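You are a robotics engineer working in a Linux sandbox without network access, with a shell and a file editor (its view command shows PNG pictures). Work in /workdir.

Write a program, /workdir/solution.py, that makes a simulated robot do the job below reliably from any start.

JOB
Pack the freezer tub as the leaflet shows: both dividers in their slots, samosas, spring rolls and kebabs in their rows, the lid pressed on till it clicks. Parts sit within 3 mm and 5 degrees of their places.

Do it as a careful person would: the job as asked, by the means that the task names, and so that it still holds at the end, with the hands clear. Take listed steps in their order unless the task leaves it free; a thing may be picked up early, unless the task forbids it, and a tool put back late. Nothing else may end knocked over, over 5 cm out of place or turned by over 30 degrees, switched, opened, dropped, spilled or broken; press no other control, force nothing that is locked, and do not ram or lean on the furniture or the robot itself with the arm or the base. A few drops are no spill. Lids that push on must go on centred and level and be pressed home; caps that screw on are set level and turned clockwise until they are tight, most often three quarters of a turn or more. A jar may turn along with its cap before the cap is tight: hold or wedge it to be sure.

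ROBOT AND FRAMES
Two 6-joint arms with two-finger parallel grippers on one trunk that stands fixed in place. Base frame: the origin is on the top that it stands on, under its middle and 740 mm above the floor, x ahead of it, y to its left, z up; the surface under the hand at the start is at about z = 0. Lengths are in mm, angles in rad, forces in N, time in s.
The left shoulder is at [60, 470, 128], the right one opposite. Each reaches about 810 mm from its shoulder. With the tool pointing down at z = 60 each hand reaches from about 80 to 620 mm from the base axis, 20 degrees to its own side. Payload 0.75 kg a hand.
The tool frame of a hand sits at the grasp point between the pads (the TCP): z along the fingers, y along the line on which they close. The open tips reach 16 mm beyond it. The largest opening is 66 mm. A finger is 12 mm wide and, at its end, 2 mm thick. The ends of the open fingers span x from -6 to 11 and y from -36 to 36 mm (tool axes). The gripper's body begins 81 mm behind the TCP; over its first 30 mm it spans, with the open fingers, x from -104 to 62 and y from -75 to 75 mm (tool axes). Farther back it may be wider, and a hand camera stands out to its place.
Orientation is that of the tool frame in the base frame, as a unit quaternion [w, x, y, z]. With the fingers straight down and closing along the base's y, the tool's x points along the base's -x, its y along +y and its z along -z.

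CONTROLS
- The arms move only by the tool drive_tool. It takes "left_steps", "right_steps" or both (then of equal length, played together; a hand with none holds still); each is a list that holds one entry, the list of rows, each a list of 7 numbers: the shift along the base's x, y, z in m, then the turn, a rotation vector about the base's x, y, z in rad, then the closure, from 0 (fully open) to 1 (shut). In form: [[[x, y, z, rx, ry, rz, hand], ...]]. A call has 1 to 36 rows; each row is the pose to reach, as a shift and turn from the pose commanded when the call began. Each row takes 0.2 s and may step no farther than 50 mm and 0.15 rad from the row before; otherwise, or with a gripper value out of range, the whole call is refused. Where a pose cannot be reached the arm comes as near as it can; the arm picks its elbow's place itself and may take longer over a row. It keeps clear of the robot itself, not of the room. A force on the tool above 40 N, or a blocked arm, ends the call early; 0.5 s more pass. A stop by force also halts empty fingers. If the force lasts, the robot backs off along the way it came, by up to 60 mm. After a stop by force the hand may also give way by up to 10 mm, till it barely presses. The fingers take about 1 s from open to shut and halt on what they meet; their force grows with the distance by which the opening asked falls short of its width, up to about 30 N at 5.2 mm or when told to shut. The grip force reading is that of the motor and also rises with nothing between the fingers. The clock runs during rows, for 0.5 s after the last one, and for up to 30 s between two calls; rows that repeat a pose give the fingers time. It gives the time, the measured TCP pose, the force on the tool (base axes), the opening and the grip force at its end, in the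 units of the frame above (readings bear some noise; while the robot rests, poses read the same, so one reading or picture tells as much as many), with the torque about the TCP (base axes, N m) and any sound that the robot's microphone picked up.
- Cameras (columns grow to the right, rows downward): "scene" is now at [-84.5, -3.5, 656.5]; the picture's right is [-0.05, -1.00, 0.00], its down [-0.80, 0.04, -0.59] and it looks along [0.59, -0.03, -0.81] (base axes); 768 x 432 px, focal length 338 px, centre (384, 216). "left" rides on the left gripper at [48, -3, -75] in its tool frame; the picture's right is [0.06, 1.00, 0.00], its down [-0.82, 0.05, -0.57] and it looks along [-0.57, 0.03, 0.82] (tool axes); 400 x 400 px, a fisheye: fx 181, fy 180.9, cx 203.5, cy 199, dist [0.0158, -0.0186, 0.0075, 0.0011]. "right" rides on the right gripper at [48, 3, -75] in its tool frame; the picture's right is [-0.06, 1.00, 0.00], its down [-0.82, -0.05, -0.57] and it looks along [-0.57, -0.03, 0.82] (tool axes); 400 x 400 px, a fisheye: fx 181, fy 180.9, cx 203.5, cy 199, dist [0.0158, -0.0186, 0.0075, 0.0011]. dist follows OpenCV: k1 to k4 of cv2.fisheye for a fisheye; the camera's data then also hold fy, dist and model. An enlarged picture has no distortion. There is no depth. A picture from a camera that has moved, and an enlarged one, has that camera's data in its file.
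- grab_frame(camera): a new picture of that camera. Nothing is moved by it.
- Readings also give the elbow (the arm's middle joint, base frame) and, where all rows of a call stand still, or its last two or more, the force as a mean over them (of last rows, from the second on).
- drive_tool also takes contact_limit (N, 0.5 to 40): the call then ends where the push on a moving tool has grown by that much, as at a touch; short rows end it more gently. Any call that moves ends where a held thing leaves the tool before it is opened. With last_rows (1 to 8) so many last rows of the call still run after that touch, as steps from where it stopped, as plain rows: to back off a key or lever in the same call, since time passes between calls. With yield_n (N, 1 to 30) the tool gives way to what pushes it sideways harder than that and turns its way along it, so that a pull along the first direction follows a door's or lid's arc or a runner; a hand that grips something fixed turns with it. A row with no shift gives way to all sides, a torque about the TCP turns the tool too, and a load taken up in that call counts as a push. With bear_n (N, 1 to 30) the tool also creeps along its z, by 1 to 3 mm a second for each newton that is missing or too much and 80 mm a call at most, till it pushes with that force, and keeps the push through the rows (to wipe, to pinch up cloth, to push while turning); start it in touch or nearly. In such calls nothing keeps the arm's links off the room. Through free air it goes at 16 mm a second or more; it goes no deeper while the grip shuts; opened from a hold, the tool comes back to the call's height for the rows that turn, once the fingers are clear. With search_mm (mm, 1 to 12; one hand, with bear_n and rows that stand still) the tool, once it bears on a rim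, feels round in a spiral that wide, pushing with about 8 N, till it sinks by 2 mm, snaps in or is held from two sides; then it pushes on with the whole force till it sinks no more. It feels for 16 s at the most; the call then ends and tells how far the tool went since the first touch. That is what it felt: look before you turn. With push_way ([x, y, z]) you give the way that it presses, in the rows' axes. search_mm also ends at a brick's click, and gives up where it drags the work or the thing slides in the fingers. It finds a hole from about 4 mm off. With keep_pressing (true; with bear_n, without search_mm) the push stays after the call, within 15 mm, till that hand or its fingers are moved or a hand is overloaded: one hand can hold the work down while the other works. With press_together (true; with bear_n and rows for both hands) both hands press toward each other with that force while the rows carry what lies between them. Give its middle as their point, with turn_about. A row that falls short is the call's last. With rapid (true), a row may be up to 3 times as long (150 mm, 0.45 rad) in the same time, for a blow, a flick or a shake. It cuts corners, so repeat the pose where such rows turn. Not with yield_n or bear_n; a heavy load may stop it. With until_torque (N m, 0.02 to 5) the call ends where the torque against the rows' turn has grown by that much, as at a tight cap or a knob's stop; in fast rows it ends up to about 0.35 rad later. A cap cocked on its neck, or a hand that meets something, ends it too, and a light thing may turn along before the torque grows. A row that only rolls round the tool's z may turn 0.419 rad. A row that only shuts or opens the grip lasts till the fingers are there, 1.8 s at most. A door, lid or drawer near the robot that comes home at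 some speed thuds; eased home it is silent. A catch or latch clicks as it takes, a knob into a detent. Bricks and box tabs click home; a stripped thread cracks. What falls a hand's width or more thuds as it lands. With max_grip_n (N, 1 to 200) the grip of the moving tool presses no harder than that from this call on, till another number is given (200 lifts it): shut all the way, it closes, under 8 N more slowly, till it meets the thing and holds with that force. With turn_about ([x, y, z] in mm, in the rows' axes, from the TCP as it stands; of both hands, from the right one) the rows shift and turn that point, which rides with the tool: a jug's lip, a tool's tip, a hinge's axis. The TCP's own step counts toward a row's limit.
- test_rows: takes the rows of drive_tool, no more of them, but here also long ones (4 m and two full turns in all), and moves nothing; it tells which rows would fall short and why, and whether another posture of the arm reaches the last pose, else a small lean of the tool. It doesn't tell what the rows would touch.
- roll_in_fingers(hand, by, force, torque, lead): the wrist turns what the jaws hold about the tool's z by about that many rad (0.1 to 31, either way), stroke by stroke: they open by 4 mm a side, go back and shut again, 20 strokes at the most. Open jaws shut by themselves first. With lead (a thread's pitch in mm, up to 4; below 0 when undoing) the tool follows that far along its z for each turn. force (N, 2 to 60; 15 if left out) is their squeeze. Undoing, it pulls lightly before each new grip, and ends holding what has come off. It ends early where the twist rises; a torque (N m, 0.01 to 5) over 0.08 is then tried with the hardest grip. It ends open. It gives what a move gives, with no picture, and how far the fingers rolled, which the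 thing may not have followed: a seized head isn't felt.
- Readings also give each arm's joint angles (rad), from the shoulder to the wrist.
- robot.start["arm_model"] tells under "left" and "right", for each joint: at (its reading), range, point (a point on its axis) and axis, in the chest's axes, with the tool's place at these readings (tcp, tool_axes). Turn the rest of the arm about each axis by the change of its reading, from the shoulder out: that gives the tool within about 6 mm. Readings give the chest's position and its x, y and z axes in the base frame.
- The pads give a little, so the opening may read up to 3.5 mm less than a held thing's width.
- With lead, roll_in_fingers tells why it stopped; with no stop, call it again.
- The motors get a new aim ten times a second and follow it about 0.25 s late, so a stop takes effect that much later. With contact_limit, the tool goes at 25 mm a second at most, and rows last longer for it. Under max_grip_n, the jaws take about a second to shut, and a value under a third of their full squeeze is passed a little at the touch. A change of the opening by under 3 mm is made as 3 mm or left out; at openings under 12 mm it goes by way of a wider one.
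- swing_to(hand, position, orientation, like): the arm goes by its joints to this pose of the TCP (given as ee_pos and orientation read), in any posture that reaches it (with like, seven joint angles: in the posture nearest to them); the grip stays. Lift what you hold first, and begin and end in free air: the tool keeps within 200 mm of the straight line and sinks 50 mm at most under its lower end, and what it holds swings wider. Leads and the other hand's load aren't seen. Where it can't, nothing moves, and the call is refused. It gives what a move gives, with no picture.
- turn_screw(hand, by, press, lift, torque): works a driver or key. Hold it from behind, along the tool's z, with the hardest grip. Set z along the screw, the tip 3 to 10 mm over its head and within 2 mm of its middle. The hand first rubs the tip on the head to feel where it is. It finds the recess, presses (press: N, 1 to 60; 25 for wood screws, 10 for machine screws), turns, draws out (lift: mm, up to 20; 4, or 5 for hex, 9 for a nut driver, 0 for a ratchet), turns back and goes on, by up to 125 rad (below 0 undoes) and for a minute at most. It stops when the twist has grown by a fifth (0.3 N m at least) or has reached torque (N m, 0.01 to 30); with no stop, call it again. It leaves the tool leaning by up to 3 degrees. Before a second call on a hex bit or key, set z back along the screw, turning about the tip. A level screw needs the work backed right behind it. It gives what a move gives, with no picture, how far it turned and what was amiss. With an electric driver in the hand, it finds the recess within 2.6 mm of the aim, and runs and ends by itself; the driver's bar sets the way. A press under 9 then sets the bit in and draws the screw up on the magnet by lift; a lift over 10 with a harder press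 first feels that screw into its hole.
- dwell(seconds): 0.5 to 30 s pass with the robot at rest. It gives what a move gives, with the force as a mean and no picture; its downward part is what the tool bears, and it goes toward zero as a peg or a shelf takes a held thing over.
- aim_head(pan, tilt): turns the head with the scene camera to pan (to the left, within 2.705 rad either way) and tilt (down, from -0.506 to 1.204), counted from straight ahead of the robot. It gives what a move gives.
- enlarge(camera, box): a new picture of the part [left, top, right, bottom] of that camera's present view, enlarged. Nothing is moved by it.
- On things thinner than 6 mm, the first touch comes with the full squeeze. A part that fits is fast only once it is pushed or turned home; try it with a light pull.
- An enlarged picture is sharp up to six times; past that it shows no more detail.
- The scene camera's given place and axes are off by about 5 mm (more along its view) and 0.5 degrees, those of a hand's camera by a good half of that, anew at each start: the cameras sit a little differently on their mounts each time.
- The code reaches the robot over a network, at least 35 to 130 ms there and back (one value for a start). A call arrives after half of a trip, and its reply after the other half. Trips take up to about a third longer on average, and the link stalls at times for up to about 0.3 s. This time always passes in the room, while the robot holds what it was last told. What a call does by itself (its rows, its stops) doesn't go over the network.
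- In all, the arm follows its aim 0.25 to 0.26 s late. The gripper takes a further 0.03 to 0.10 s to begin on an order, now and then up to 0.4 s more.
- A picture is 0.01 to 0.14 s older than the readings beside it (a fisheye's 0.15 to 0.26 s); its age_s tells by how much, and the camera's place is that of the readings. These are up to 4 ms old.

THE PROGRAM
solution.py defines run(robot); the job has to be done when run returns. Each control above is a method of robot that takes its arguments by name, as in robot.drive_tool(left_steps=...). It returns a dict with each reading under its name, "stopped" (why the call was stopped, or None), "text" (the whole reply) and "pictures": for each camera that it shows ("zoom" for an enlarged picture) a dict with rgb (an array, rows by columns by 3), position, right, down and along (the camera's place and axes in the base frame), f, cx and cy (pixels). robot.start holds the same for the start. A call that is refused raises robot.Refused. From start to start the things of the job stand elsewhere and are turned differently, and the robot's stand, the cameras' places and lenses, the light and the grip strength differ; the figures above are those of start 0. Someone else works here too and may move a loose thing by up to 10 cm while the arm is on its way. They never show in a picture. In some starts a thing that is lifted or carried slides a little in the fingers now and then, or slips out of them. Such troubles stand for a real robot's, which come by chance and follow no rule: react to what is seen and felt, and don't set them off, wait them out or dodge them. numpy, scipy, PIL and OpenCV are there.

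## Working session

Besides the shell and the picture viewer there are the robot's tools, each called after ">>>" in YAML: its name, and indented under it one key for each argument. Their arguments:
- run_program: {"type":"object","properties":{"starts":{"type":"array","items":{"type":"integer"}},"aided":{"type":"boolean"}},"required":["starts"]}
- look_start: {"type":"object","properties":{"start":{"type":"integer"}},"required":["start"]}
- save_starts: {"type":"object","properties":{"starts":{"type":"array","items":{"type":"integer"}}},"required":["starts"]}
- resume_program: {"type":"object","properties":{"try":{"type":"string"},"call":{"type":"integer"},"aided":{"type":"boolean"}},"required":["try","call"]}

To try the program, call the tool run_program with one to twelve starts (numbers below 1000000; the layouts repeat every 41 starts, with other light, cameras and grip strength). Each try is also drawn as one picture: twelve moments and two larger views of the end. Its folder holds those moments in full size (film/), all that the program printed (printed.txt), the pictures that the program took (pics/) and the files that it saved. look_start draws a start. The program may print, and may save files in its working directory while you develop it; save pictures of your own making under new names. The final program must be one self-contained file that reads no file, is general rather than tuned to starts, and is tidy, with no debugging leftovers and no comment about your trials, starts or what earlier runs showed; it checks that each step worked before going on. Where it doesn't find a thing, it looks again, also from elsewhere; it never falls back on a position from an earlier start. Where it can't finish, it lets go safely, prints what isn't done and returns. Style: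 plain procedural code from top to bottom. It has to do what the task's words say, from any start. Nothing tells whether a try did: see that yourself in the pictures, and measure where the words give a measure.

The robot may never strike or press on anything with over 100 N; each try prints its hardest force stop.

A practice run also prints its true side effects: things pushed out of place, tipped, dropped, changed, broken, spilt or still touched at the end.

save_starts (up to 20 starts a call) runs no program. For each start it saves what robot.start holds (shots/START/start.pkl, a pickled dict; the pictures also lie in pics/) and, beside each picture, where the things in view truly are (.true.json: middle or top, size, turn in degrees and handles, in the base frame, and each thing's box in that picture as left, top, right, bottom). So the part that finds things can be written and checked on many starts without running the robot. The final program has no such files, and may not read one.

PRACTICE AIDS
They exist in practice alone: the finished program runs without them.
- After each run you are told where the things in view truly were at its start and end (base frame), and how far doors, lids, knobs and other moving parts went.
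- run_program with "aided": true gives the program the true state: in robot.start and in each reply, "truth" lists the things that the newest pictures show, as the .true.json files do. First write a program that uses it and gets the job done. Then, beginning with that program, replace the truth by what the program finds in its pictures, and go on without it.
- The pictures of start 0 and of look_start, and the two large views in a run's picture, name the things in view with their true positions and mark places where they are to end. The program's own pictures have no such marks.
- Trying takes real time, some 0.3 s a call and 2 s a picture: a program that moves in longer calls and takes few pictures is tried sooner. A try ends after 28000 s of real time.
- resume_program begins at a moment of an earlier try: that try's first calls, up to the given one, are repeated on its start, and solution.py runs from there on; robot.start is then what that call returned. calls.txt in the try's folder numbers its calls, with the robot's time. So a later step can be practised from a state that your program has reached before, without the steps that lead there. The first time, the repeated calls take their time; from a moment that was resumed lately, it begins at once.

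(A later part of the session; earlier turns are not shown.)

```bash
cd /workdir && sed -n 521,1000p solution.py
```

```text
MOUNT = {name: pose(Rotation.from_matrix([[0.0585 * side, -0.8162, -0.5748], [0.9983, 0.0483 * side, 0.033 * side],
                                          [0.0009 * side, -0.5757, 0.8177]]).as_matrix(), (47.7, -2.3 * side, -75.6))
         for name, side in SIDE.items()}
PALM = block(box_points((-104, 20), (-75, 75), (-200, -66)))


def finger_points(opening, side, length=75.0):
    """One finger: a wedge that widens from its tip upward."""
    return np.vstack([box_points((-1.4 - 0.362 * h, 8.5 + 0.2 * h),
                                 side * (opening / 2 + np.array([0.1 * h, 1.6 + 0.44 * h])), (TIP - h,)) for h in (0, length)])


FINGER = block(finger_points(0, 1))
FINGER_EDGES = np.linspace(*finger_points(0, 1).reshape(2, 4, 3), 51).reshape(-1, 3)
BODY = np.vstack([rectangle(87, 75, z, 0, 8)[:, :3] - [17, 0, 0] for z in (-72, -110, -150)])
RAIL = np.vstack([rectangle(43, 75, z, 0, 8)[:, :3] + [7, 0, 0] for z in (-80, -110)])


def hand_blocks(opening):
    return [PALM] + [block(finger_points(opening, side)) for side in (1, -1)]


# ---------------------------------------------------------------- what an arm's readings mean
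# An arm is a dict. Its "errors" are the offsets of its joints, of the hand on the wrist and of its base.

ERROR_SPREAD = np.array([0.025] * 6 + [4, 4, 4, 0.02, 0.02, 0.02] + [6, 6, 2])


def true_pose(arm, q, errors=None):
    errors = arm["errors"] if errors is None else errors
    return pose(place=errors[12:]) @ forward(arm["name"], q + errors[:6]) @ small_pose(errors[6:12])


def joints_for(arm, T):
    errors = arm["errors"]
    return backward(arm["name"], pose(place=-errors[12:]) @ T @ inv(small_pose(errors[6:12]))) - errors[:6]


def fit_mount(arm, pictures):
    """Where the hand's camera sits, from pictures of the fingers at different openings."""
    spread = np.array([3, 3, 3, 0.004, 0.004, 0.004])
    nominal = MOUNT[arm["name"]]
    pictures = [dict(picture, eye=nominal, blocks=[]) for picture in pictures for side in (1, -1)]
    places = [pose(np.diag([1.0, side, 1.0]), (0, side * picture["opening"] / 2, 0))
              for picture, side in zip(pictures, itertools.cycle((1, -1)))]

    def outline(M):
        edges = silhouette(finger_points(0, 1, 45), M)
        return [("dark", edges[edges[:, 2] > TIP - 38])]

    x, _ = align([(picture, outline) for picture in pictures], lambda x: [inv(nudged(nominal, x * spread)) @ T for T in places],
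                 np.zeros(6), (8, 6, 4, 2, 1, 0.5))
    return nudged(nominal, x * spread)


def aimed(picture, marks):
    """The camera's pose, turned so that the landmarks' outlines lie best on the picture's edges."""
    turns = Rotation.from_rotvec(rad(list(itertools.product(np.arange(-8, 8.1, 1), repeat=3)))).as_matrix()
    score = np.zeros(len(turns))
    for outline, T in marks:
        M = inv(picture["eye"]) @ T
        (name, edges), = outline(M)
        edges = edges[~hidden(picture["eye"][:3, 3], apply(T, edges[:, :3]), picture["blocks"], 4)][::3]
        rays = unit(apply(M, edges[:, :3]))
        out = unit(np.cross(rays, edges[:, 3:] @ M[:3, :3].T))
        soft = cv2.GaussianBlur(cue(picture, name), (0, 0), 1.5)
        inner, outer = (project(picture, (rays + shift * out) @ turns) for shift in (-0.02, 0.02))
        score += ((sample(soft, inner) - sample(soft, outer)).clip(0, 0.8) * in_view(picture, outer)).sum(1)
    return picture["eye"] @ pose(turns[score.argmax()])


def fit_errors(arm, pictures, marks):
    """The arm's errors, from pictures of landmarks taken at known joint angles, and the share of them found."""
    def eyes(x):
        return [true_pose(arm, picture["q"], x * ERROR_SPREAD) @ arm["mount"] for picture in pictures]

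    def misses(x):
        return np.concatenate([x] + [difference(eye, seen) * [0.3, 0.3, 0.3, 100, 100, 100] for eye, seen in zip(eyes(x), sighted)])

    sighted, spread = [], np.array([8, 8, 8, 0.02, 0.02, 0.02])
    for picture in pictures:
        eye = aimed(picture, marks)
        x, _ = align([(picture, outline) for outline, _ in marks],
                     lambda x: [inv(nudged(eye, x * spread)) @ T for _, T in marks], np.zeros(6), (10, 8, 6, 4, 3))
        sighted.append(nudged(eye, x * spread))
    x = least_squares(misses, np.zeros(len(ERROR_SPREAD)), loss="soft_l1", max_nfev=30).x
    x, share = align([(picture, outline) for picture in pictures for outline, _ in marks],
                     lambda x: [inv(eye) @ T for eye in eyes(x) for _, T in marks], x, (6, 4, 3, 2, 1.5))
    return x * ERROR_SPREAD, share


# ---------------------------------------------------------------- moving an arm
# The joints are soft and stick: one moves only while its command leads it by a certain angle.
# So each row carries that lead, and what is still missing after a move is learnt as a "trim".

FULL_OPENING = 66.0


def take_reading(arm, reply):
    name = arm["name"]
    w, x, y, z = reply[name + "_orientation"]
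    read = pose(Rotation.from_quat([x, y, z, w]).as_matrix(), reply[name + "_ee_pos"])
    q = np.array(reply[name + "_joint angles"])[[0, 1, 3, 4, 5, 6]] * joint_signs(name)
    arm["q"] = q + np.linalg.lstsq(jacobian(name, q), difference(read, forward(name, q)), rcond=1e-5)[0]
    arm["tool"] = true_pose(arm, arm["q"])
    arm["opening"] = reply[name + "_gripper_width"]
    arm["force"] = np.array(reply[name + "_force"])


def joint_signs(name):
    return np.array([-SIDE[name], 1, 1, -SIDE[name], 1, -SIDE[name]])


def lead(q, ways):
    """How far the command must lie from joints that are to move these ways (1 or -1), or to rest (0)."""
    reach = (UPPER_ARM @ about_y(q[1])[0] + FOREARM * np.sin(q[1] + q[2])) / 500
    sag = np.array([0, -2.5 - 15 * reach, -8, 0, 0, 0])
    friction = np.array([2.4, 6 + 6 * reach, 7, 2, 2.8, 1.5])
    return (sag + ways * friction) / 1000


def swing(robot, arm, T):
    """Go to a pose in free air, in the usual posture; the command is known exactly after it."""
    q = joints_for(arm, T)
    command = forward(arm["name"], q + lead(q, 0))
    x, y, z, w = Rotation.from_matrix(command[:3, :3]).as_quat()
    like = np.insert(q * joint_signs(arm["name"]), 2, 0)
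    reply = robot.swing_to(hand=arm["name"], position=command[:3, 3].tolist(), orientation=[w, x, y, z], like=like.tolist())
    take_reading(arm, reply)
    arm["command"], arm["reply"], arm["stopped"] = command, reply, reply["stopped"]


def send(robot, arm, commands, **options):
    """Play commanded poses as rows, in as many calls as it takes. False if the robot stopped or fell short."""
    rows = []
    for command in commands:
        last = rows[-1] if rows else arm["command"]
        step = difference(command, last)
        parts = int(max(norm(step[:3]) / 45, norm(step[3:]) / 0.14)) + 1
        rows += [nudged(last, step * (part + 1) / parts) for part in range(parts)]
    for first in range(0, len(rows), 20):
        batch = rows[first:first + 20]
        steps = [[*(difference(command, arm["command"]) * [1e-3, 1e-3, 1e-3, 1, 1, 1]).tolist(), float(arm["closure"])]
                 for command in batch]
        reply = robot.drive_tool(**{arm["name"] + "_steps": [steps]}, **options)
        take_reading(arm, reply)
        arm["command"], arm["reply"] = batch[-1], reply
        arm["heard"] += reply.get("heard") or ""
        if reply["stopped"]:
            arm["command"], arm["stopped"] = forward(arm["name"], arm["q"]), reply["stopped"]
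        if reply["stopped"] or "out of reach" in reply["text"]:
            return False
    return True


def follow(robot, arm, path, **options):
    """Lead the joints through a list of angles and rest on the last. An arm that was stopped stays so till that is cleared."""
    if arm["stopped"] or not np.isfinite(path).all():
        return False
    last, joints, aims = arm["q"], np.arange(6), []
    for q in path:
        ways = np.sign(q - last).astype(int) * (np.abs(q - last) > 3e-4)
        aims.append(q + lead(q, ways) + arm["trim"][ways, joints])
        last = q
    jog = np.array([0, 0.004, 0, 0, 0, 0]) * (ways[1] == 0)
    aims += [aims[-1] + jog, aims[-1] - jog, last + lead(last, 0)]
    done = send(robot, arm, [forward(arm["name"], aim) for aim in aims], **options)
    if done and np.abs(last - arm["q"]).max() < 0.015:
        arm["trim"][ways, joints] += 0.5 * (last - arm["q"]).clip(-0.005, 0.005) * (ways != 0)
        arm["trim"] = arm["trim"].clip(-0.008, 0.008)
    return done


def straight(arm, T, step=12.0, start=None):
    """Joint angles along the straight line to T; the last steps are short."""
    start = arm["tool"] if start is None else start
    way = difference(T, start)
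    count = int(max(norm(way[:3]) / step, norm(way[3:]) / 0.08)) + 1
    shares = np.r_[np.arange(1, count), count - 0.4, count] / count
    return [joints_for(arm, nudged(start, way * share)) for share in shares]


def within_reach(arm, T, span=575):
    """T, drawn toward the shoulder as far as the arm's length demands."""
    wrist = T[:3, 3] - T[:3, 2] * HAND - SHOULDER[arm["name"]] - arm["errors"][12:]
    allowed = np.sqrt(span ** 2 - wrist[2] ** 2) / norm(wrist[:2])
    return nudged(T, np.r_[wrist[:2] * min(0, allowed - 1), 0, 0, 0, 0])


def across(arm, start, end):
    """Joint angles along the straight line between two poses; the tool turns the way that its joints allow."""
    first, last = joints_for(arm, start), joints_for(arm, end)
    if not np.isfinite(last - first).all():
        return [last - first]
    count = int(max(np.abs(last - first) / [0.08, 0.08, 0.1, 0.12, 0.12, 0.12])) + 2
    path = []
    for share in np.arange(1, count + 1) / count:
        T = true_pose(arm, first + share * (last - first))
        path.append(joints_for(arm, within_reach(arm, pose(T[:3, :3], (start + share * (end - start))[:3, 3]), 592)))
    return path


def travel(robot, arm, T, height=110):
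    start, end = (within_reach(arm, raised(P, max(0, height - P[2, 3])), 592) for P in (arm["tool"], T))
    path = straight(arm, start, 25) + across(arm, start, end)
    return follow(robot, arm, path + (straight(arm, T, 20, end) if end[2, 3] > T[2, 3] else []))


def settle(robot, arm, T, close=0.5, level=1.0, tries=5):
    """Bring the tool to T: to within close (mm) sideways and level in height. The wrist makes the finest moves."""
    for _ in range(tries):
        miss = difference(T, arm["tool"])
        if norm(miss[:2]) < close and abs(miss[2]) < level and abs(miss[5]) < 0.005 and norm(miss[3:5]) < 0.015:
            return True
        slopes = jacobian(arm["name"], arm["q"] + arm["errors"][:6])
        step = np.r_[0, 0, 0, np.linalg.solve(slopes[[0, 1, 5], 3:], miss[[0, 1, 5]])]
        left = miss - slopes @ step
        if abs(left[2]) > level or norm(left[3:5]) > 0.012:
            step = joints_for(arm, T) - arm["q"]
        if not follow(robot, arm, [arm["q"] + step * (np.abs(step) > 8e-4)]):
            break
    return norm(difference(T, arm["tool"])[:3]) < 2 * max(close, level)


def wriggle(robot, arm, tool, top, bottom, radius, turns):
    """Sink from one height above a pose to another, while the wrist leads the tool round in circles and twists it."""
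    path = []
    for share in np.arange(1, 8 * turns + 1) / (8 * turns):
        q, angle = joints_for(arm, raised(tool, top + share * (bottom - top))), 2 * np.pi * turns * share
        circle = radius * min(1, turns * share) * np.array([np.cos(angle), np.sin(angle), 0.004 * np.sin(0.6 * angle)])
        path.append(q + np.r_[0, 0, 0, np.linalg.solve(jacobian(arm["name"], q)[[0, 1, 5], 3:], circle)])
    return follow(robot, arm, path + [joints_for(arm, raised(tool, bottom))])


def holding(arm):
    asked = FULL_OPENING * (1 - arm["closure"])
    return arm["opening"] > (asked + 4 if asked else 0.8)


def set_opening(robot, arm, opening, force=200, rows=1):
    arm["closure"], arm["stopped"] = 1 - opening / FULL_OPENING, None
    send(robot, arm, [arm["command"]] * rows, max_grip_n=force)


# ---------------------------------------------------------------- taking pictures

def hand_picture(robot, arm, box=None):
    reply = robot.enlarge(camera=arm["name"], box=box) if box else robot.grab_frame(camera=arm["name"])
    return dict(next(iter(reply["pictures"].values())), eye=arm["tool"] @ arm["mount"], cast=arm["cast"], range=110,
                q=arm["q"], opening=arm["opening"], blocks=moved_blocks(arm["tool"], hand_blocks(arm["opening"])))


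def box_around(picture, points, least=0):
    """The part of a camera's view that shows these points."""
    pixels = pixels_of(picture, points)
    middle, half = (pixels.max(0) + pixels.min(0)) / 2, np.maximum(np.ptp(pixels, axis=0), least) / 2
    size = np.array(picture["rgb"].shape[1::-1])
    return [int(value) for value in np.r_[(middle - half).clip(0, size - 30), (middle + half).clip(30, size)]]


def close_up(robot, arm, points):
    return hand_picture(robot, arm, box_around(dict(arm["lens"], eye=arm["tool"] @ arm["mount"]), points))


def scene_picture(robot, scene, points):
    zoom = robot.enlarge(camera="scene", box=box_around(scene, points))["pictures"]["zoom"]
    return dict(zoom, eye=scene["eye"], cast=scene["cast"], range=750, blocks=[])


# ---------------------------------------------------------------- calibration

def rest_pose(arm):
    return pose(pointing_down(), (300, SIDE[arm["name"]] * 560, 200))


def new_arm(robot, name):
    arm = {"name": name, "errors": np.zeros(len(ERROR_SPREAD)), "mount": MOUNT[name], "cast": WOOD, "closure": 0.0,
           "trim": np.zeros((3, 6)), "heard": ""}
    swing(robot, arm, rest_pose(arm))
    arm["lens"] = hand_picture(robot, arm)
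    arm["cast"] = colour_cast(hand_picture(robot, arm, [80, 40, 320, 280])["rgb"])
    return arm


def tub_picture(robot, scene, tub):
    return scene_picture(robot, scene, apply(tub, box_points((-135, 135), (-160, 160), (0, 50))))


def table_pictures(robot, scene):
    return [scene_picture(robot, scene, box_points((10, 660), y, (0,))) for y in ((-170, 520), (-660, 130))]


def fit_tub(picture, tub, outline=rim_outline):
    return locate([picture], outline, tub, np.array([5, 5, 1e-3, 1e-5, 1e-5, 0.03]), (5, 4, 3, 2, 1.5))


def search_tub(picture, mat):
    """The tub anywhere on the mat. Its ribs, its label and the leaflet look like its rim, so many fits are compared."""
    image = cue(picture, "bright")
    region = pixels_of(picture, apply(mat, box_points((-MAT_X - 50, MAT_X + 150), (-MAT_Y, MAT_Y), (0,))))
    image = np.where(cv2.fillConvexPoly(0 * image, cv2.convexHull(region.astype(np.int32)), 1), image, np.median(image))
    guess, = candidates(picture | {"bright": image}, "bright", TUB, MAT_TOP, rad(np.arange(-45, 46, 3)), 1)
    guess, _ = locate([picture], tub_outline, guess, np.array([10, 10, 1e-3, 1e-5, 1e-5, 0.06]), (14, 10, 6, 4))
    fits = [fit_tub(picture, guess @ flat_pose(x, 0, 0), lambda M: rim_outline(M) + tub_outline(M)) for x in range(-56, 33, 4)]
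    return max(fits, key=lambda fit: fit[1])[0]


def level_scene(scene, things, views, reaches):
    """Correct the scene camera's height and tilt by level things of known size; a view ends with its thing's number."""
    def corrected(x):
        return (nudged(scene["eye"], np.r_[0, 0, 8 * x[0], 0.01 * x[1:3], 0]),
                [nudged(T, np.r_[15 * step[:2], 0, 0, 0, 0.03 * step[2]]) for T, step in zip(things, x[3:].reshape(-1, 3))])

    def placed(x):
        eye, poses = corrected(x)
        return [inv(eye) @ poses[number] for _, _, number in views]

    x, _ = align([view[:2] for view in views], placed, np.zeros(3 + 3 * len(things)), reaches)
    scene["eye"], poses = corrected(x)
    return poses


def look_at_table(robot, pan, tilt, lift):
    """Aim and calibrate the scene camera, from a guess at its height's error. Returns the world without its parts, or None."""
    robot.aim_head(pan=pan, tilt=tilt)
    scene = robot.grab_frame(camera="scene")["pictures"]["scene"]
    axes = Rotation.from_matrix(np.c_[scene["right"], scene["down"], scene["along"]]).as_matrix()
    scene = dict(scene, eye=pose(axes, scene["position"] + UP * lift), cast=WOOD, range=750, blocks=[])
    halves = table_pictures(robot, scene)
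    scene["cast"] = colour_cast(np.vstack([picture["rgb"] for picture in halves]))
    mat, = candidates(scene, "mat", MAT, 0, rad(np.arange(-6, 7, 1)), 1)
    mat, _ = locate([scene], mat_outline, mat, np.array([10, 10, 1e-3, 1e-5, 1e-5, 0.03]), (14, 10, 6))
    views = [(dict(picture, cast=scene["cast"]), mat_outline, 0) for picture in halves]
    mat, = level_scene(scene, [mat], views, (8, 6, 6, 4, 3, 2, 1.5))
    world = {"scene": scene, "mat": mat, "tub": search_tub(scene, mat), "parts": [], "failures": []}
    picture, share = find_tub(robot, world)
    world["mat"], world["tub"] = level_scene(scene, [mat, world["tub"]], views + [(picture, rim_outline, 1)], (4, 3, 3, 2, 1.5))
    world["leaflet"] = find_leaflet(scene, world["mat"])
    return world if share > 0.72 else None


def calibration_poses(arm, mat, tub):
    side = SIDE[arm["name"]]
    around_tub = [(-40, 0, 170, 0, 0, 0), (-60, 40, 120, 0, 0, 0), (-20, 70, 130, -60, 0, 0), (-50, -10, 130, 50, 0, 0),
                  (0, 30, 120, 0, -15, 10), (-30, 70, 120, -100, 0, 0)]
    around_mat = [(60, 330, 120, 40, 0, 0), (-130, 260, 120, 110, 0, 0), (-200, 60, 120, -40, 0, 0)]
    return [within_reach(arm, pose(pointing_down(rad(side * yaw), rad([side * roll, pitch])), (T[0, 3] + x, T[1, 3] + side * y, z)))
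            for T, views in ((tub, around_tub), (mat, around_mat)) for x, y, z, yaw, roll, pitch in views]


def calibration_pictures(robot, arm, mat, tub):
    pictures = []
    for T in calibration_poses(arm, mat, tub):
        travel(robot, arm, T)
        if not pictures:
            fingers = []
            for opening in (26, FULL_OPENING):
                set_opening(robot, arm, opening, rows=3)
                fingers.append(hand_picture(robot, arm, [110, 110, 290, 290]))
            arm["mount"] = fit_mount(arm, fingers)
        pictures.append(hand_picture(robot, arm))
    travel(robot, arm, rest_pose(arm))
    return pictures


def calibrate(robot, world, arm):
    """Find an arm's errors; it is done again if the tub was moved meanwhile. Says whether it worked."""
    arm["errors"] = np.zeros(len(ERROR_SPREAD))
    take_reading(arm, arm["reply"])
    for _ in range(3):
        tub = world["tub"]
        pictures = calibration_pictures(robot, arm, world["mat"], tub)
        find_tub(robot, world)
        arm["errors"], share = fit_errors(arm, pictures, [(tub_outline, world["tub"]), (mat_outline, world["mat"])])
        take_reading(arm, arm["reply"])
        if share > 0.7 and norm((world["tub"] - tub)[:3, 3]) < 1.5:
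            break
    return share > 0.6


def set_up(robot, arms):
    """Calibrate the scene camera and the arms, if need be anew from another view. Returns the world without its parts, or None."""
    for pan, tilt, lift in ((0.0, 1.0, 0), (-0.15, 0.9, 10), (0.15, 1.05, -10)):
        world = look_at_table(robot, pan, tilt, lift)
        if world and all(calibrate(robot, world, arm) for arm in arms):
            return world
    return None


# ---------------------------------------------------------------- what lies on the table
# The world is a dict with the poses of the mat, the tub, the rack and the leaflet, and the list of parts.
# A part is a dict with its kind, its pose T and the share of its outline that was seen; a "known" part
# has been measured better than the scene camera can.

SURE = 0.7


def solids(world, without=None):
    """Everything but the food, as boxes."""
    boxes = TABLE_AND_ROBOT + moved_blocks(world["mat"], MAT_SLABS) + moved_blocks(world["leaflet"], LEAFLET)
    boxes += moved_blocks(world["tub"], TUB_WALLS + TUB_RAILS + TUB_BOTTOM) + (moved_blocks(world["rack"], RACK) if "rack" in world else [])
    for part in world["parts"]:
        if part is not without:
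            boxes += moved_blocks(part["T"], SOLIDS.get(part["kind"], []))
    return np.array(boxes)


def near(boxes, point, distance):
    return boxes[(boxes @ np.r_[point, 1]).max(1) < distance]


def ground(boxes, spots):
    """The height of the highest upright box at each spot."""
    boxes = boxes[boxes[:, 5, 2] > 0.98]
    values = np.c_[spots, np.zeros(len(spots)), np.ones(len(spots))] @ boxes.transpose(0, 2, 1)
    return np.where(values[..., [0, 1, 3, 4]].max(2) < 0, -values[..., 5], 0).max(0)


def at_rest(world, kind, T):
    """How a food lies at T's spot and yaw: it leans on whatever is under its side, as low as it can."""
    level = flat_pose(*T[:2, 3], 0, yaw_of(T))
    grid = np.indices((91, 91)).reshape(2, -1).T - 45
    boxes = solids(world)
    boxes = near(boxes[-boxes[:, 5, 3] < T[2, 3] + 15], np.r_[T[:2, 3], 10], 65)
    heights = ground(boxes, grid + T[:2, 3]).reshape(91, 91)
    under = apply(pose(level[:3, :3]), SURFACES[kind][SURFACES[kind][:, 2] < 3])
    best = np.zeros(2)
    for step in (0.2, 0.05, 0.015):
        tilts = best + step * np.array(list(itertools.product(range(-4, 5), repeat=2)))
        points = under @ spin(np.c_[tilts, np.zeros(len(tilts))]).transpose(0, 2, 1)
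        cells = (points[..., :2].round().astype(int) + 45).clip(0, 90)
        lifts = (heights[cells[..., 0], cells[..., 1]] - points[..., 2]).max(1)
        choice = (lifts + 1.5 * norm(tilts, axis=1)).argmin()
        best = tilts[choice]
        if not best.any() and lifts[choice] < heights[45, 45] - under[:, 2].min() + 0.5:
            break
    return nudged(level, np.r_[0, 0, lifts[choice], best, 0])


def with_walls(world, picture, kind, without):
    """The picture, with the walls and the other parts among the things that hide. No edge shows on a part of the same colour."""
    walls = moved_blocks(world["tub"], TUB_WALLS + TUB_RAILS)
    nearer = pose(0.7 * np.eye(3), 0.3 * picture["eye"][:3, 3])
    for part in world["parts"]:
        if part["kind"] != "lid" and part is not without and (part["kind"] == "divider" or trusted(part)):
            walls += moved_blocks(nearer @ part["T"] if MATERIAL[part["kind"]] == MATERIAL[kind] else part["T"], [PLANES[part["kind"]]])
    return dict(picture, blocks=picture["blocks"] + walls)


def framed(picture, kind, T):
    """How much of a part lies within the picture."""
    return in_view(picture, pixels_of(picture, apply(T, SHAPES[kind]))).mean()


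def measure(world, picture, kind, T, error, without=None):
    """The part that lies within about error (mm) of T. From afar, a food with a dark underside seems to lie higher.

    A food is taken to rest on what is under it; to a hand's camera it may seem a little higher or lower.
    """
    cue(picture, MATERIAL[kind])
    picture, afar = with_walls(world, picture, kind, without), picture["range"] > 200
    lift = 1.1 * (afar and kind in ("spring roll", "kebab"))
    resting = kind in FOODS and tilt_of(T) < rad(75) and not (without and without.get("known"))
    for spread, reaches in ((error, [error, 0.7 * error, 0.5 * error]), (3, [4, 3, 2]), (1.5, [2, 1.5])):
        if resting:
            rest = at_rest(world, kind, T)
            T = raised(rest, lift if afar or spread == error else np.clip((T - rest)[2, 3], -3, 4))
            tilt, yaw = 0.01 + 0.3 * tilt_of(T), 1e-4 if kind == "kebab" else spread / 30
        elif kind in FOODS:
            tilt, yaw = 0.03, 0.05
        else:
            tilt, yaw = 0.002 if afar else 0.004 + 0.04 * min(1, tilt_of(T)), spread / 120
        height = 250 / picture["range"] + 50 * tilt if kind in FOODS or not afar else 0.01
        T, share = locate([picture], outline_of(kind), T, np.array([spread, spread, height, tilt, tilt, yaw]), reaches)
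        if share < 0.15:
            break
    return {"kind": kind, "T": raised(T, -lift), "share": share * (framed(picture, kind, T) ** 2 if afar else 1)}


def offset(kind, T, place):
```

```bash
cd /workdir && sed -n 1001,1440p solution.py
```

```text
    """How far a pose is from a place: in mm, where an angle counts as the same share of the tolerance."""
    turn = 0 if kind == "kebab" else wrap(yaw_of(T) - yaw_of(place), 2 * np.pi / SYMMETRY[kind])
    return max(norm((T - place)[:2, 3]), abs(T[2, 3] - place[2, 3]) / 1.5, np.degrees(max(abs(turn), tilt_of(T) / 2)) * 3 / 5)


def footprint(part):
    return apply(part["T"], SURFACES[part["kind"]][::3])[:, :2]


def trusted(part):
    return part.get("known") or part["share"] > SURE


def apart(part, other):
    """Whether the middle of one part lies clear of another, so that they are not one and the same."""
    return (PLANES[other["kind"]] @ inv(other["T"]) @ part["T"][:, 3]).max() > (4 if part.get("known") or other.get("known") else 7)


def distinct(parts):
    """The best seen parts, no two at one spot and no more of a kind than the leaflet lists."""
    kept = []
    for part in sorted(parts, key=lambda part: (not part.get("known"), -part["share"])):
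        rivals = [other for other in kept if (other["kind"] in FOODS and part["kind"] in FOODS) or other["kind"] == part["kind"]]
        if part["share"] > 0.5 and lacking(kept, part["kind"]) and all(apart(part, other) for other in rivals):
            kept.append(part)
    return kept


def lacking(parts, kind):
    return [listed for listed, _ in PLACES].count(kind) - [part["kind"] for part in parts].count(kind)


def without_parts(picture, parts, material):
    """The picture, with the cue blanked where those of these parts lie that are made of the material and are not in doubt."""
    image = cue(picture, material).copy()
    for part in parts:
        if MATERIAL[part["kind"]] == material and trusted(part):
            for points in LID_RIM if part["kind"] == "lid" else [SHAPES[part["kind"]]]:
                cv2.fillConvexPoly(image, cv2.convexHull(pixels_of(picture, apply(part["T"], points)).astype(np.int32)), 0)
    return picture | {material: image}


def search(world, picture, kind, found):
    """The parts of a kind that a picture shows anywhere, besides those that have been found."""
    height, step, count = {"lid": (MAT_TOP, 2, 1), "divider": (38, 3, 4)}.get(kind, (20, 15, 7))
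    yaws = rad(np.arange(0, 360 / SYMMETRY[kind], step))
    guesses = candidates(without_parts(picture, found, MATERIAL[kind]), MATERIAL[kind], SHAPES[kind], height, yaws, count, kind == "lid")
    return [measure(world, picture, kind, T, 8) for T in guesses]


def fit_fallen(pictures, kind, T, tilt=1.0):
    """A part near T, from those pictures that show it from near enough; it takes two. A small tilt keeps it as level as T."""
    pictures = [picture for picture in pictures if norm((picture["eye"] - T)[:3, 3]) < 2.2 * picture["f"] and framed(picture, kind, T) > 0.2]
    if len(pictures) < 2:
        return {"kind": kind, "T": T, "share": 0}
    for spread, reaches in ((15, (16, 12, 9, 7)), (5, (6, 4, 3, 2))):
        turn = spread / (30 if kind in FOODS else 50)
        T, share = locate(pictures, outline_of(kind), T, np.array([spread, spread, spread, tilt * turn, tilt * turn, turn]), reaches)
    return {"kind": kind, "T": right_way_up(T), "share": share * (-6 < apply(T, SHAPES[kind])[:, 2].min() < 75)}


def fallen_guesses(pictures, kind):
    """Poses from which to fit a part that may lie any way up: for a food many turns at a few spots, else the other way round."""
    if kind in FOODS:
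        return [pose(turn, spot) for spot in blobs(pictures, MATERIAL[kind], 4) for turn in Rotation.random(30, 1).as_matrix()]
    rolls = [pose(spin([rad(roll), 0, 0])) for roll in ((0, 45, 90, 135) if kind == "divider" else (0,))]
    return [T @ roll for picture, roll, height in itertools.product(pictures, rolls, (15, 35, 55)) if picture["range"] > 500
            for T in candidates(picture, "teal", apply(roll, SHAPES[kind]), height, rad(np.arange(0, 180, 3)), 3, kind == "lid")]


def rests(world, part):
    """Whether a food simply lies on what is under it, as the scene camera takes it to."""
    return part["kind"] in FOODS and (np.abs(at_rest(world, part["kind"], part["T"]) - part["T"])[2] < [0.2, 0.2, 0.2, 4.5]).all()


def slot_of(world, part):
    """The pose of the slots that a divider is seen to sit in, or None."""
    for kind, place in PLACES[:2]:
        ends = np.abs(apply(inv(world["tub"] @ place) @ part["T"], DIVIDER_ENDS)) - np.abs(DIVIDER_ENDS)
        if part["kind"] == kind and part["share"] > 0.55 and (np.abs(ends) < [10, 4, 9]).all():
            return world["tub"] @ place
    return None


def search_fallen(world, pictures, part):
    """The best fit for a part that may have fallen, other than the parts that are accounted for."""
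    kind, material = part["kind"], MATERIAL[part["kind"]]
    others = [other for other in world["parts"] if other is not part and MATERIAL[other["kind"]] == material and trusted(other)]
    lids = [other for other in others if other["kind"] == "lid"]
    pictures = [with_walls(world, without_parts(picture, lids, material), kind, part) for picture in pictures]
    fits = [fit_fallen(pictures, kind, part["T"])]
    if kind in FOODS or (fits[0]["share"] < 0.8 and slot_of(world, fits[0]) is None):
        guesses = fallen_guesses([without_parts(picture, others, material) for picture in pictures], kind)
        guesses += [world["tub"] @ place for listed, place in PLACES[:2] if listed == kind]
        fits += [fit_fallen(pictures, kind, T) for T in guesses]
        for fit in fits:
            fit["share"] *= all(norm((fit["T"] - other["T"])[:3, 3]) > (12 if kind in FOODS else 6) for other in others)
    best = max(fits, key=lambda fit: fit["share"] - 0.05 * tilt_of(fit["T"]) - 0.05 * (norm((fit["T"] - part["T"])[:3, 3]) > 25))
    level = fit_fallen(pictures, kind, at_rest(world, kind, best["T"]), 0.02) if kind in FOODS and best["share"] else best
    return level if level["share"] > best["share"] - 0.04 and rests(world, level) else best


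def find_leaflet(picture, mat):
    """The leaflet's foot is a whitish band behind the mat."""
    y, z = np.meshgrid(np.arange(-500, 500, 2.0), np.arange(15, 60, 3.0))
    frame = mat @ pose(about_y(LEAFLET_LEAN), (LEAFLET_FOOT, 0, 0))
    white = sample(cue(picture, "mat"), pixels_of(picture, apply(frame, np.dstack([0 * y, y, z])))).mean(0)
    rise, width = np.convolve(white, [1] * 8 + [-1] * 8, "same"), int(LEAFLET_WIDTH / 2)
    return frame @ flat_pose(0, y[0, (rise[8:-8 - width] - rise[8 + width:-8]).argmax() + 8] + LEAFLET_WIDTH / 2, 0)


def in_tub(world, part):
    return (np.abs(apply(inv(world["tub"]), part["T"][:3, 3])[:2]) < [TUB_X, TUB_Y]).all()


def find_tub(robot, world):
    """Look at the tub with the scene camera, and search for it if it has been moved. Returns the picture and the share seen."""
    before = world["tub"]
    picture = tub_picture(robot, world["scene"], before)
    tub, share = fit_tub(picture, before)
    if share < 0.8:
        guess = search_tub(scene_picture(robot, world["scene"], apply(before, box_points((-230, 230), (-280, 280), (0,)))), world["mat"])
        again = tub_picture(robot, world["scene"], guess)
        picture, tub, share = max((picture, tub, share), (again, *fit_tub(again, guess)), key=lambda sight: sight[2])
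    if share > 0.6:
        for part in world["parts"]:
            if in_tub(world, part):
                part["T"] = tub @ inv(before) @ part["T"]
        world["tub"] = tub
    return picture, share


def identify(world, pictures):
    """Find the parts again where they were; search for those that are not there."""
    parts = [part for part in world["parts"] if not part.get("known")]
    world["parts"] = [part for part in world["parts"] if part.get("known")]
    for kinds in (("divider",), ("lid",), FOODS):
        found = [part for part in world["parts"] if part["kind"] in kinds]
        for part in [part for part in parts if part["kind"] in kinds]:
            picture = max(pictures, key=lambda picture: (framed(picture, part["kind"], part["T"]), picture["f"]))
            found = distinct(found + [part | measure(world, picture, part["kind"], part["T"], 4)])
        for kind, picture in itertools.product(kinds, pictures):
            if lacking(list(filter(trusted, found)), kind):
                found = distinct(found + search(world, picture, kind, found))
        world["parts"] = [part for part in world["parts"] if part["kind"] not in kinds] + found


def survey(robot, world):
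    pictures = [find_tub(robot, world)[0]] + table_pictures(robot, world["scene"])
    identify(world, pictures)
    dividers = [part["T"] for part in world["parts"] if part["kind"] == "divider"]
    if "rack" not in world and len(dividers) == 2 and 25 < norm((dividers[0] - dividers[1])[:3, 3]) < 55:
        world["rack"] = flat_pose(*np.mean(dividers, 0)[:2, 3], 0, yaw_of(dividers[0]))
    return pictures


# ---------------------------------------------------------------- choosing a grasp
# A grasp is a dict: the tool's pose in the part's frame, the width between the pads and a cost.
# A move is a dict: an arm, a part, a grasp, the part's pose at both ends and the height it is let go from.

def both_ways(*angles):
    return sorted({sign * angle for angle in angles for sign in (1, -1)})


def food_grasp(kind, yaw, sideways, forward, bite, cost, along=0):
    """The tips reach past the food's widest part by the bite. Where the hand would lean too far, the food is laid down tilted."""
    R = about_z(rad(yaw)) @ spin([rad(sideways), 0, 0]) @ pointing_down(0, (0, rad(forward)))
    points = (SURFACES[kind] - [along, 0, 0]) @ R
    points = points[np.abs(points[:, 0]) < 5]
    touches = np.array([points[side * points[:, 1] > (side * points[:, 1]).max() - 0.3].mean(0) for side in (1, -1)])
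    tips = np.array([0, touches[:, 1].mean(), touches[:, 2].max() + bite])
    tilt = max(0, tilt_of(R) - rad(38))
    tilted = spin(unit(np.cross(UP, R[:, 2])) * (tilt + rad(10) * (tilt > 0)))
    return {"tool": pose(R, R @ (tips - [TIP_MIDDLE, 0, TIP]) + [along, 0, 0]), "width": np.ptp(points[:, 1]), "cost": cost + 3 * tilt,
            "laid": pose(tilted, UP * (SHAPES[kind][:, 2].min() - (SHAPES[kind] @ tilted[2]).min()))}


def grasps_of(kind):
    if kind == "divider":
        return [{"tool": pose(R, np.array([0, 0, 4]) - R @ [TIP_MIDDLE, 0, TIP]), "width": 3.0, "cost": 0.3 * abs(lean)}
                for lean in both_ways(0, 8) for R in [pointing_down(0, (0, rad(lean)))]]
    if kind == "lid":
        return [{"tool": pose(R, np.array([0, 0, 16]) - R @ [TIP_MIDDLE, 0, TIP]), "width": 16.0, "cost": 0.06 * abs(lean)}
                for lean in both_ways(0, 8, 16, 24) for R in [about_z(np.pi / 2) @ pointing_down(0, (0, rad(lean)))]]
    return [food_grasp(kind, yaw, sideways, forward, bite, risk + 0.2 * abs(sideways) + 0.06 * abs(forward))
            for yaw, sideways, forward, (bite, risk) in itertools.product(CLOSING[kind], both_ways(0, 4, 8, 14, 20), both_ways(0, 8, 16, 24, 32), BITES)]


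def odd_grasps_of(kind):
    """Grasps for a food that lies any way up: by its edges or by its faces; a roll can be held all round."""
    leans, weight, shifts = (range(-75, 76, 15), 0.05, (0, -16, 16)) if kind == "spring roll" else (both_ways(0, 14, 76, 90), 0.2, (0,))
    return [food_grasp(kind, yaw, sideways, forward, bite, risk + weight * abs(wrap(sideways, 90)) + 0.2 * abs(along), along)
            for yaw, sideways, forward, (bite, risk), along in itertools.product(CLOSING[kind], leans, range(-90, 91, 15), BITES[::2], shifts)]


CLOSING = {"samosa": (90, -90), "spring roll": (0,), "kebab": (0,)}
BITES = ((4, 0), (2.5, 1), (1, 3), (-1, 8))
GRASPS = {kind: sorted(grasps_of(kind), key=lambda grasp: grasp["cost"]) for kind in SHAPES}
ODD_GRASPS = {kind: sorted(odd_grasps_of(kind), key=lambda grasp: grasp["cost"]) for kind in FOODS}
END_GRASP = pose(np.array([[0, 0, -1], [0, 1, 0], [1, 0, 0]]), (90 + TIP, 0, -TIP_MIDDLE))
EDGE_GRASPS = [{"tool": pose(R, np.array([along, 0.5 - 0.31 * abs(sideways), 0]) - R @ [TIP_MIDDLE, 0, TIP]),
                "width": 36.0, "edges": True, "cost": 0.05 * abs(along) + 0.1 * abs(forward) + 0.2 * abs(sideways)}
               for along, yaw, sideways, forward in itertools.product((0, -25, 25, -50, 50), (0, 180), (0, -15, 15), (0, -12, 12, -24, 24))
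               for R in [spin([-np.pi / 2, 0, 0]) @ about_z(rad(yaw)) @ pointing_down(0, rad([sideways, forward]))]]
PICK_PLAY, TIGHT_PLAY, RELEASE_PLAY = 9.0, 6.0, 3.5
MEETING_POINT = (300, 0, 170)


def surroundings(world, T, without):
    """The boxes and points that a hand at T has to clear. Thin walls count as thick on their far side."""
    boxes = near(solids(world, without), T[:3, 3], 170)
    boxes[..., 3] -= 25 * (np.roll(boxes @ T[:, 3], 3, axis=1) > 0)
    cloud = np.vstack([[0, 0, -1000]] + [apply(part["T"], SURFACES[part["kind"]]) for part in world["parts"] if part is not without])
    return boxes, cloud[(norm(cloud - T[:3, 3], axis=1) < 85) | (cloud[:, 2] < -500)]


def clearance(around, tool, opening):
    boxes, cloud = around
    finger = FINGER_EDGES + [0, opening / 2, 0]
    hand = apply(tool, np.vstack([finger, finger * [1, -1, 1], BODY]))
    cloud = apply(inv(tool), cloud)
    cloud[:, 1] = np.abs(cloud[:, 1]) - opening / 2
    return min((boxes[..., :3] @ hand.T + boxes[..., 3:]).max(1).min(), (FINGER[:, :3] @ cloud.T + FINGER[:, 3:]).max(0).min())


def strain(arm, tool):
    """What it costs an arm to work at this pose and to rise from it; infinite where it cannot."""
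    if tool[2, 2] > -0.45:
        return np.inf
    q = joints_for(arm, raised(tool, 45))
    if not ((q > JOINT_LOW + 0.15).all() and (q < JOINT_HIGH - 0.15).all() and q[2] > 0.53 and q[4] > 0.4):
        return np.inf
    rail = apply(raised(forward(arm["name"], q), -45), RAIL)
    to_shoulder = norm((rail - SHOULDER[arm["name"]])[:, :2], axis=1).min()
    return 3 * max(0, 0.85 - q[2]) + 0.5 * max(0, abs(q[5]) - 1.7) + 0.6 * tilt_of(tool) + 0.6 * max(0, 114 - to_shoulder)


def equivalents(kind, T):
    """The poses in which a part looks the same as at T."""
    flips = [np.eye(4)] + [np.diag([1, -1, -1, 1])] * int(kind in FOODS and tilt_of(T) > rad(50))
    return [T @ flip @ flat_pose(0, 0, 0, turn * 2 * np.pi / SYMMETRY[kind]) for flip in flips for turn in range(SYMMETRY[kind])]


def best_stance(arm, around, poses, grasp, play, drops, limit):
    """Of a part's poses and the heights above them, the cheapest for this grasp."""
    best = (limit, None, None)
    for turned in poses:
        effort = strain(arm, turned @ grasp["tool"])
        for drop in drops:
            cost = effort + 0.6 * (drop - drops[0])
            if cost >= best[0]:
                break
            gap = clearance(around, raised(turned @ grasp["tool"], drop), min(FULL_OPENING, grasp["width"] + play))
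            cost += 2.5 * max(0, 2 - gap) + 10 * max(0, -1 - gap)
            if cost < best[0]:
                best = (cost, turned, drop)
    return best


def setbacks(world, arm, part, grasp):
    """What it costs to try again at a spot where a move has failed: the more, the more alike the moves are."""
    return sum(0.5 + (failed["arm"] is arm) * (0.5 + 2 * np.array_equal(failed["grasp"]["tool"], grasp["tool"]))
               for failed in world["failures"] if norm((failed["start"] - part["T"])[:3, 3]) < 12)


def plan_move(world, arms, part, goal, grasps=GRASPS, limit=25):
    """The cheapest way for one of the arms to take a part to the goal, or None."""
    kind, best = part["kind"], None
    play = TIGHT_PLAY if in_tub(world, part) else PICK_PLAY
    at_start, at_goal = surroundings(world, part["T"], part), surroundings(world, goal, part)
    drops = (1, 2.5, 4, 6, 8) if kind in FOODS else (0,)
    arms = [arm for arm in arms if all(norm(T[:2, 3] - SHOULDER[arm["name"]][:2]) < 700 for T in (part["T"], goal))]
    starts, goals = equivalents(kind, part["T"]), np.array(equivalents(kind, goal))
    for grasp, arm in itertools.product(grasps[kind], arms):
        cost = grasp["cost"] + setbacks(world, arm, part, grasp)
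        taking, start, _ = best_stance(arm, at_start, starts, grasp, play, (0,), limit - cost)
        if start is not None:
            leaving, end, drop = best_stance(arm, at_goal, goals @ grasp.get("laid", np.eye(4)), grasp, RELEASE_PLAY, drops, limit - cost - taking)
            if end is not None:
                limit = cost + taking + leaving
                best = {"arm": arm, "part": part, "grasp": grasp, "start": start, "goal": end, "drop": drop,
                        "opening": min(FULL_OPENING, max(14, grasp["width"] + play)), "cost": limit}
    return best


def meeting(arm, held):
    """How an arm holds out a divider that it has by the edges, one end raised toward the other arm: both poses."""
    along, normal = np.sqrt(0.5) * np.array([[0, -SIDE[arm["name"]], 1], [0, -SIDE[arm["name"]], -1]])
    T = pose(np.c_[along, normal, np.cross(along, normal)], MEETING_POINT)
    tools = [T @ np.diag([x, y, x * y, 1]) @ inv(held) for x in (1, -1) for y in (1, -1)]
    return T, min(tools, key=lambda tool: strain(arm, tool) - 5 * tool[:3, 2] @ along)


def plan_pickup(world, arms, part, goal):
    """The cheapest way to take up a fallen divider by its edges, with an arm that can then bring it to the goal; or None."""
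    around, best, limit = surroundings(world, part["T"], part), None, 40
    for arm, helper in (arms, arms[::-1]):
        onward = plan_move(world, [arm], dict(part, T=raised(goal, 50)), goal)
        for grasp in EDGE_GRASPS if onward else []:
            cost = onward["cost"] + grasp["cost"] + setbacks(world, arm, part, grasp) + strain(arm, meeting(arm, inv(grasp["tool"]))[1])
            taking, start, _ = best_stance(arm, around, equivalents("divider", part["T"]), grasp, PICK_PLAY, (0,), limit - cost)
            if start is not None:
                limit = cost + taking
                best = {"arm": arm, "helper": helper, "part": part, "grasp": grasp, "start": start, "goal": goal,
                        "opening": grasp["width"] + PICK_PLAY, "cost": limit}
    return best


def plan_slide(world, arms, part, goal, way):
    """How to slide a samosa to the goal with both fingertips, or None: ahead (way 1) by its base, or back (-1) by its sides."""
    turn = yaw_of(goal) - yaw_of(part["T"])
    start, opening = part["T"] @ flat_pose(0, 0, 0, turn - wrap(turn, 2 * np.pi / 3)), 20.0 if way > 0 else 36.0
    around, moves, base = surroundings(world, start, part), [], SHAPES["samosa"][:, 0].min()
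    for arm, sideways, forward in itertools.product(arms, (-8, -4, 0, 4, 8), (0, 8, 16, 24, 30)):
        R = pointing_down(0, rad([sideways, -forward]))
        fingers = np.vstack([(FINGER_EDGES + [0, opening / 2, -TIP]) * [1, side, 1] for side in (1, -1)]) @ R.T
        height = -3 - fingers[:, 2].min()
        tips = fingers[fingers[:, 2] + height < 3]
        edge = base if way > 0 else -2 * base - np.sqrt(3) * np.abs(tips[:, 1])
        tool = backed(pose(R, (way * np.min(way * (edge - tips[:, 0])), 0, height)), TIP)
        ahead, aside = apply(inv(goal), start[:3, 3])[:2]
        gap = min(clearance(around, T @ tool, opening) for T in (goal @ flat_pose(ahead - 5 * way, aside, 0), goal))
        cost = strain(arm, goal @ tool) + 0.5 * abs(sideways) + 0.05 * forward + 2.5 * max(0, 2 - gap) + 2 * setbacks(world, arm, part, {"tool": tool})
        moves.append({"arm": arm, "part": part, "grasp": {"tool": tool}, "start": start, "goal": goal, "opening": opening, "way": way, "cost": cost})
    return cheapest(move for move in moves if move["cost"] < 18)


def free_spots(world, part, yaw):
    """Level places for a food near the robot, where both arms reach; the handiest first."""
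    others = cKDTree(np.vstack([[0, 1000]] + [footprint(other) for other in world["parts"] if other is not part]))
    boxes = solids(world)
    for x, y in sorted(itertools.product(range(105, 270, 15), range(-140, 141, 20)), key=lambda spot: 0.4 * abs(spot[0] - 130) + abs(spot[1])):
        under = apply(flat_pose(x, y, 0, yaw), 1.2 * SURFACES[part["kind"]][::4])[:, :2]
        heights = ground(boxes, under)
        if np.ptp(heights) < 0.5 and heights.max() < 21 and others.query(under)[0].min() > 12:
            yield flat_pose(x, y, heights.max() - SHAPES[part["kind"]][:, 2].min(), yaw)


def plan_relay(world, arms, part, goal):
    """A move to a free spot from which the food is easy to take to the goal; its cost counts both moves."""
    best = None
    for spot in itertools.islice(free_spots(world, part, yaw_of(goal)), 0, 30, 3):
        resting = dict(part, T=spot)
        second = plan_move(dict(world, parts=[resting if other is part else other for other in world["parts"]]), arms, resting, goal)
        first = second and plan_move(world, arms, part, spot)
        if first and (not best or first["cost"] + second["cost"] < best["cost"]):
            best = dict(first, cost=first["cost"] + second["cost"], onward=second["cost"], drop=first["drop"] + 1, aside=True)
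            if best["cost"] < 12:
                break
    return best


def cheapest(moves):
    return min(filter(None, moves), key=lambda move: move["cost"], default=None)


def plan_rescue(world, arms, part, goal):
    """A move that takes a food, however it lies, to a free spot, where it falls flat."""
    move = cheapest(plan_move(world, arms, part, spot, ODD_GRASPS) for spot in itertools.islice(free_spots(world, part, yaw_of(goal)), 0, 9, 4))
    return move and dict(move, cost=move["cost"] + 6, drop=move["drop"] + 1, aside=True)


def room(around, points):
    """How freely a thing lies: the sum of its distances from what is near."""
    boxes, cloud = around
    to_boxes = (boxes[..., :3] @ points.T + boxes[..., 3:]).max(1).min(1)
    return (to_boxes.clip(None, 10) + 2 * to_boxes.clip(None, 0)).sum() + 0.5 * min(10, cKDTree(cloud).query(points)[0].min())


def plan_rake(world, arms, part):
    """How to sweep a food out of a tight spot with the shut fingertips, or None. They lean, to get down beside a wall."""
    middle, points = part["T"][:3, 3], apply(part["T"], SURFACES[part["kind"]])
    around, moves = surroundings(world, part["T"], part), []
    tried = [failed["sweep"] for failed in world["failures"] if "sweep" in failed and norm(failed["start"][:3, 3] - middle) < 12]
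    for yaw in yaw_of(world["tub"]) + np.arange(16) * np.pi / 8:
        side, way, _ = about_z(yaw).T
        worth = 10 * np.tanh((room(around, points + 12 * way) - room(around, points)) / 12) - sum(8 * max(0, sweep @ way) for sweep in tried)
        strip = (points - middle)[np.abs((points - middle) @ side) < 7]
        for arm, flip, lean, depth in itertools.product(arms, (0, np.pi), rad([0, 12, 24]), (12, 8, 5, 3)):
            height = strip[:, 2].max() - depth
            above = strip[strip[:, 2] > height]
            tip = middle + UP * height + way * ((above @ way - (above[:, 2] - height) * np.tan(lean + FINGER_SLOPE)).min() - 2)
            R = spin(-lean * side) @ pointing_down(yaw + flip)
            tool = pose(R, tip - R @ [TIP_MIDDLE, 0, TIP])
            cost = 20 - 0.5 * worth - 0.25 * depth + strain(arm, tool)
            if cost < 30:
                gap = min(clearance(around, nudged(tool, np.r_[distance * way, 0, 0, 0]), 0) for distance in (0, 8, 16))
                moves.append({"arm": arm, "part": part, "grasp": {"tool": inv(part["T"]) @ tool}, "start": part["T"], "opening": 0,
                              "sweep": way, "cost": cost + 1.5 * max(0, 1 - gap) + 10 * max(0, -1 - gap)})
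    return cheapest(move for move in moves if move["cost"] < 30)


# ---------------------------------------------------------------- taking a part and putting it down

SQUEEZE = {"divider": 200, "lid": 200, "samosa": 3, "spring roll": 3, "kebab": 3}
VIEW = {"divider": (30, 20, -60), "lid": (35, 0, -110)}
HELD_SPREAD = dict.fromkeys(FOODS, (3, 0.5, 2, 0.02, 0.04, 0.04, 0.03)) | {
    "divider": (0.3, 0.5, 0.3, 0.006, 0.02, 0.015, 0.2), "lid": (2, 1, 2, 0.02, 0.04, 0.02, 1e-4)}


def part_picture(robot, arm, kind, T, margin):
    if kind not in FOODS:
        return hand_picture(robot, arm)
    return close_up(robot, arm, apply(T, SHAPES[kind] * (1 + margin / 25)))


def sight_part(robot, world, move):
    """Hover over a part and measure it by the reckoning of that arm. None if it is not there, or is a roll that stands on edge."""
    arm, part, T = move["arm"], move["part"], move["start"]
    view = T @ move["grasp"]["tool"] @ flat_pose(*VIEW.get(part["kind"], (0, 0, -55)))
    if not travel(robot, arm, within_reach(arm, view, 590)):
        return None
    picture = part_picture(robot, arm, part["kind"], T, 20)
    seen = measure(world, picture, part["kind"], T, 9, part)
    if part["kind"] == "spring roll" and tilt_of(T) < rad(15):
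        if measure(world, picture, "spring roll", T @ ON_EDGE, 9, part)["share"] > max(0.75, seen["share"] + 0.2):
            part.update(T=T @ ON_EDGE, known=True)
            move["explained"] = True
            return None
    if part["kind"] in FOODS:
        turn = 0 if part["kind"] == "kebab" else difference(seen["T"], T)[5]
        seen["T"][:3, :3] = about_z(turn) @ T[:3, :3]
    return seen["T"] if seen["share"] > 0.55 else None


def approach(robot, world, move, T, tool):
    """Bring the fingers down to a part at T along the tool's axis, unless they are off that line, blocked, or the part has gone."""
    arm, part = move["arm"], move["part"]
    set_opening(robot, arm, move["opening"], rows=2)
    if not (follow(robot, arm, straight(arm, backed(tool, 26))) and settle(robot, arm, backed(tool, 26), 1.5, 3.0, 3)):
        return False
    picture = part_picture(robot, arm, part["kind"], T, 10)
    seen = measure(world, picture, part["kind"], T, 4, part)
    moved = (seen["T"] - T)[:3, 3]
    if part["kind"] == "divider":  # from so near, one end is out of view, so it is measured poorly lengthwise
        moved -= 0.65 * (moved @ T[:3, 0]) * T[:3, 0]
    if seen["share"] < 0.3 or norm(moved[:2]) > 6:
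        return False
    for distance in (19, 13, 7, 1) if in_tub(world, part) or part.get("known") else (1,):
        if not follow(robot, arm, straight(arm, backed(tool, distance), 7)) or (inv(tool) @ arm["tool"])[2, 3] < -distance - 4:
```

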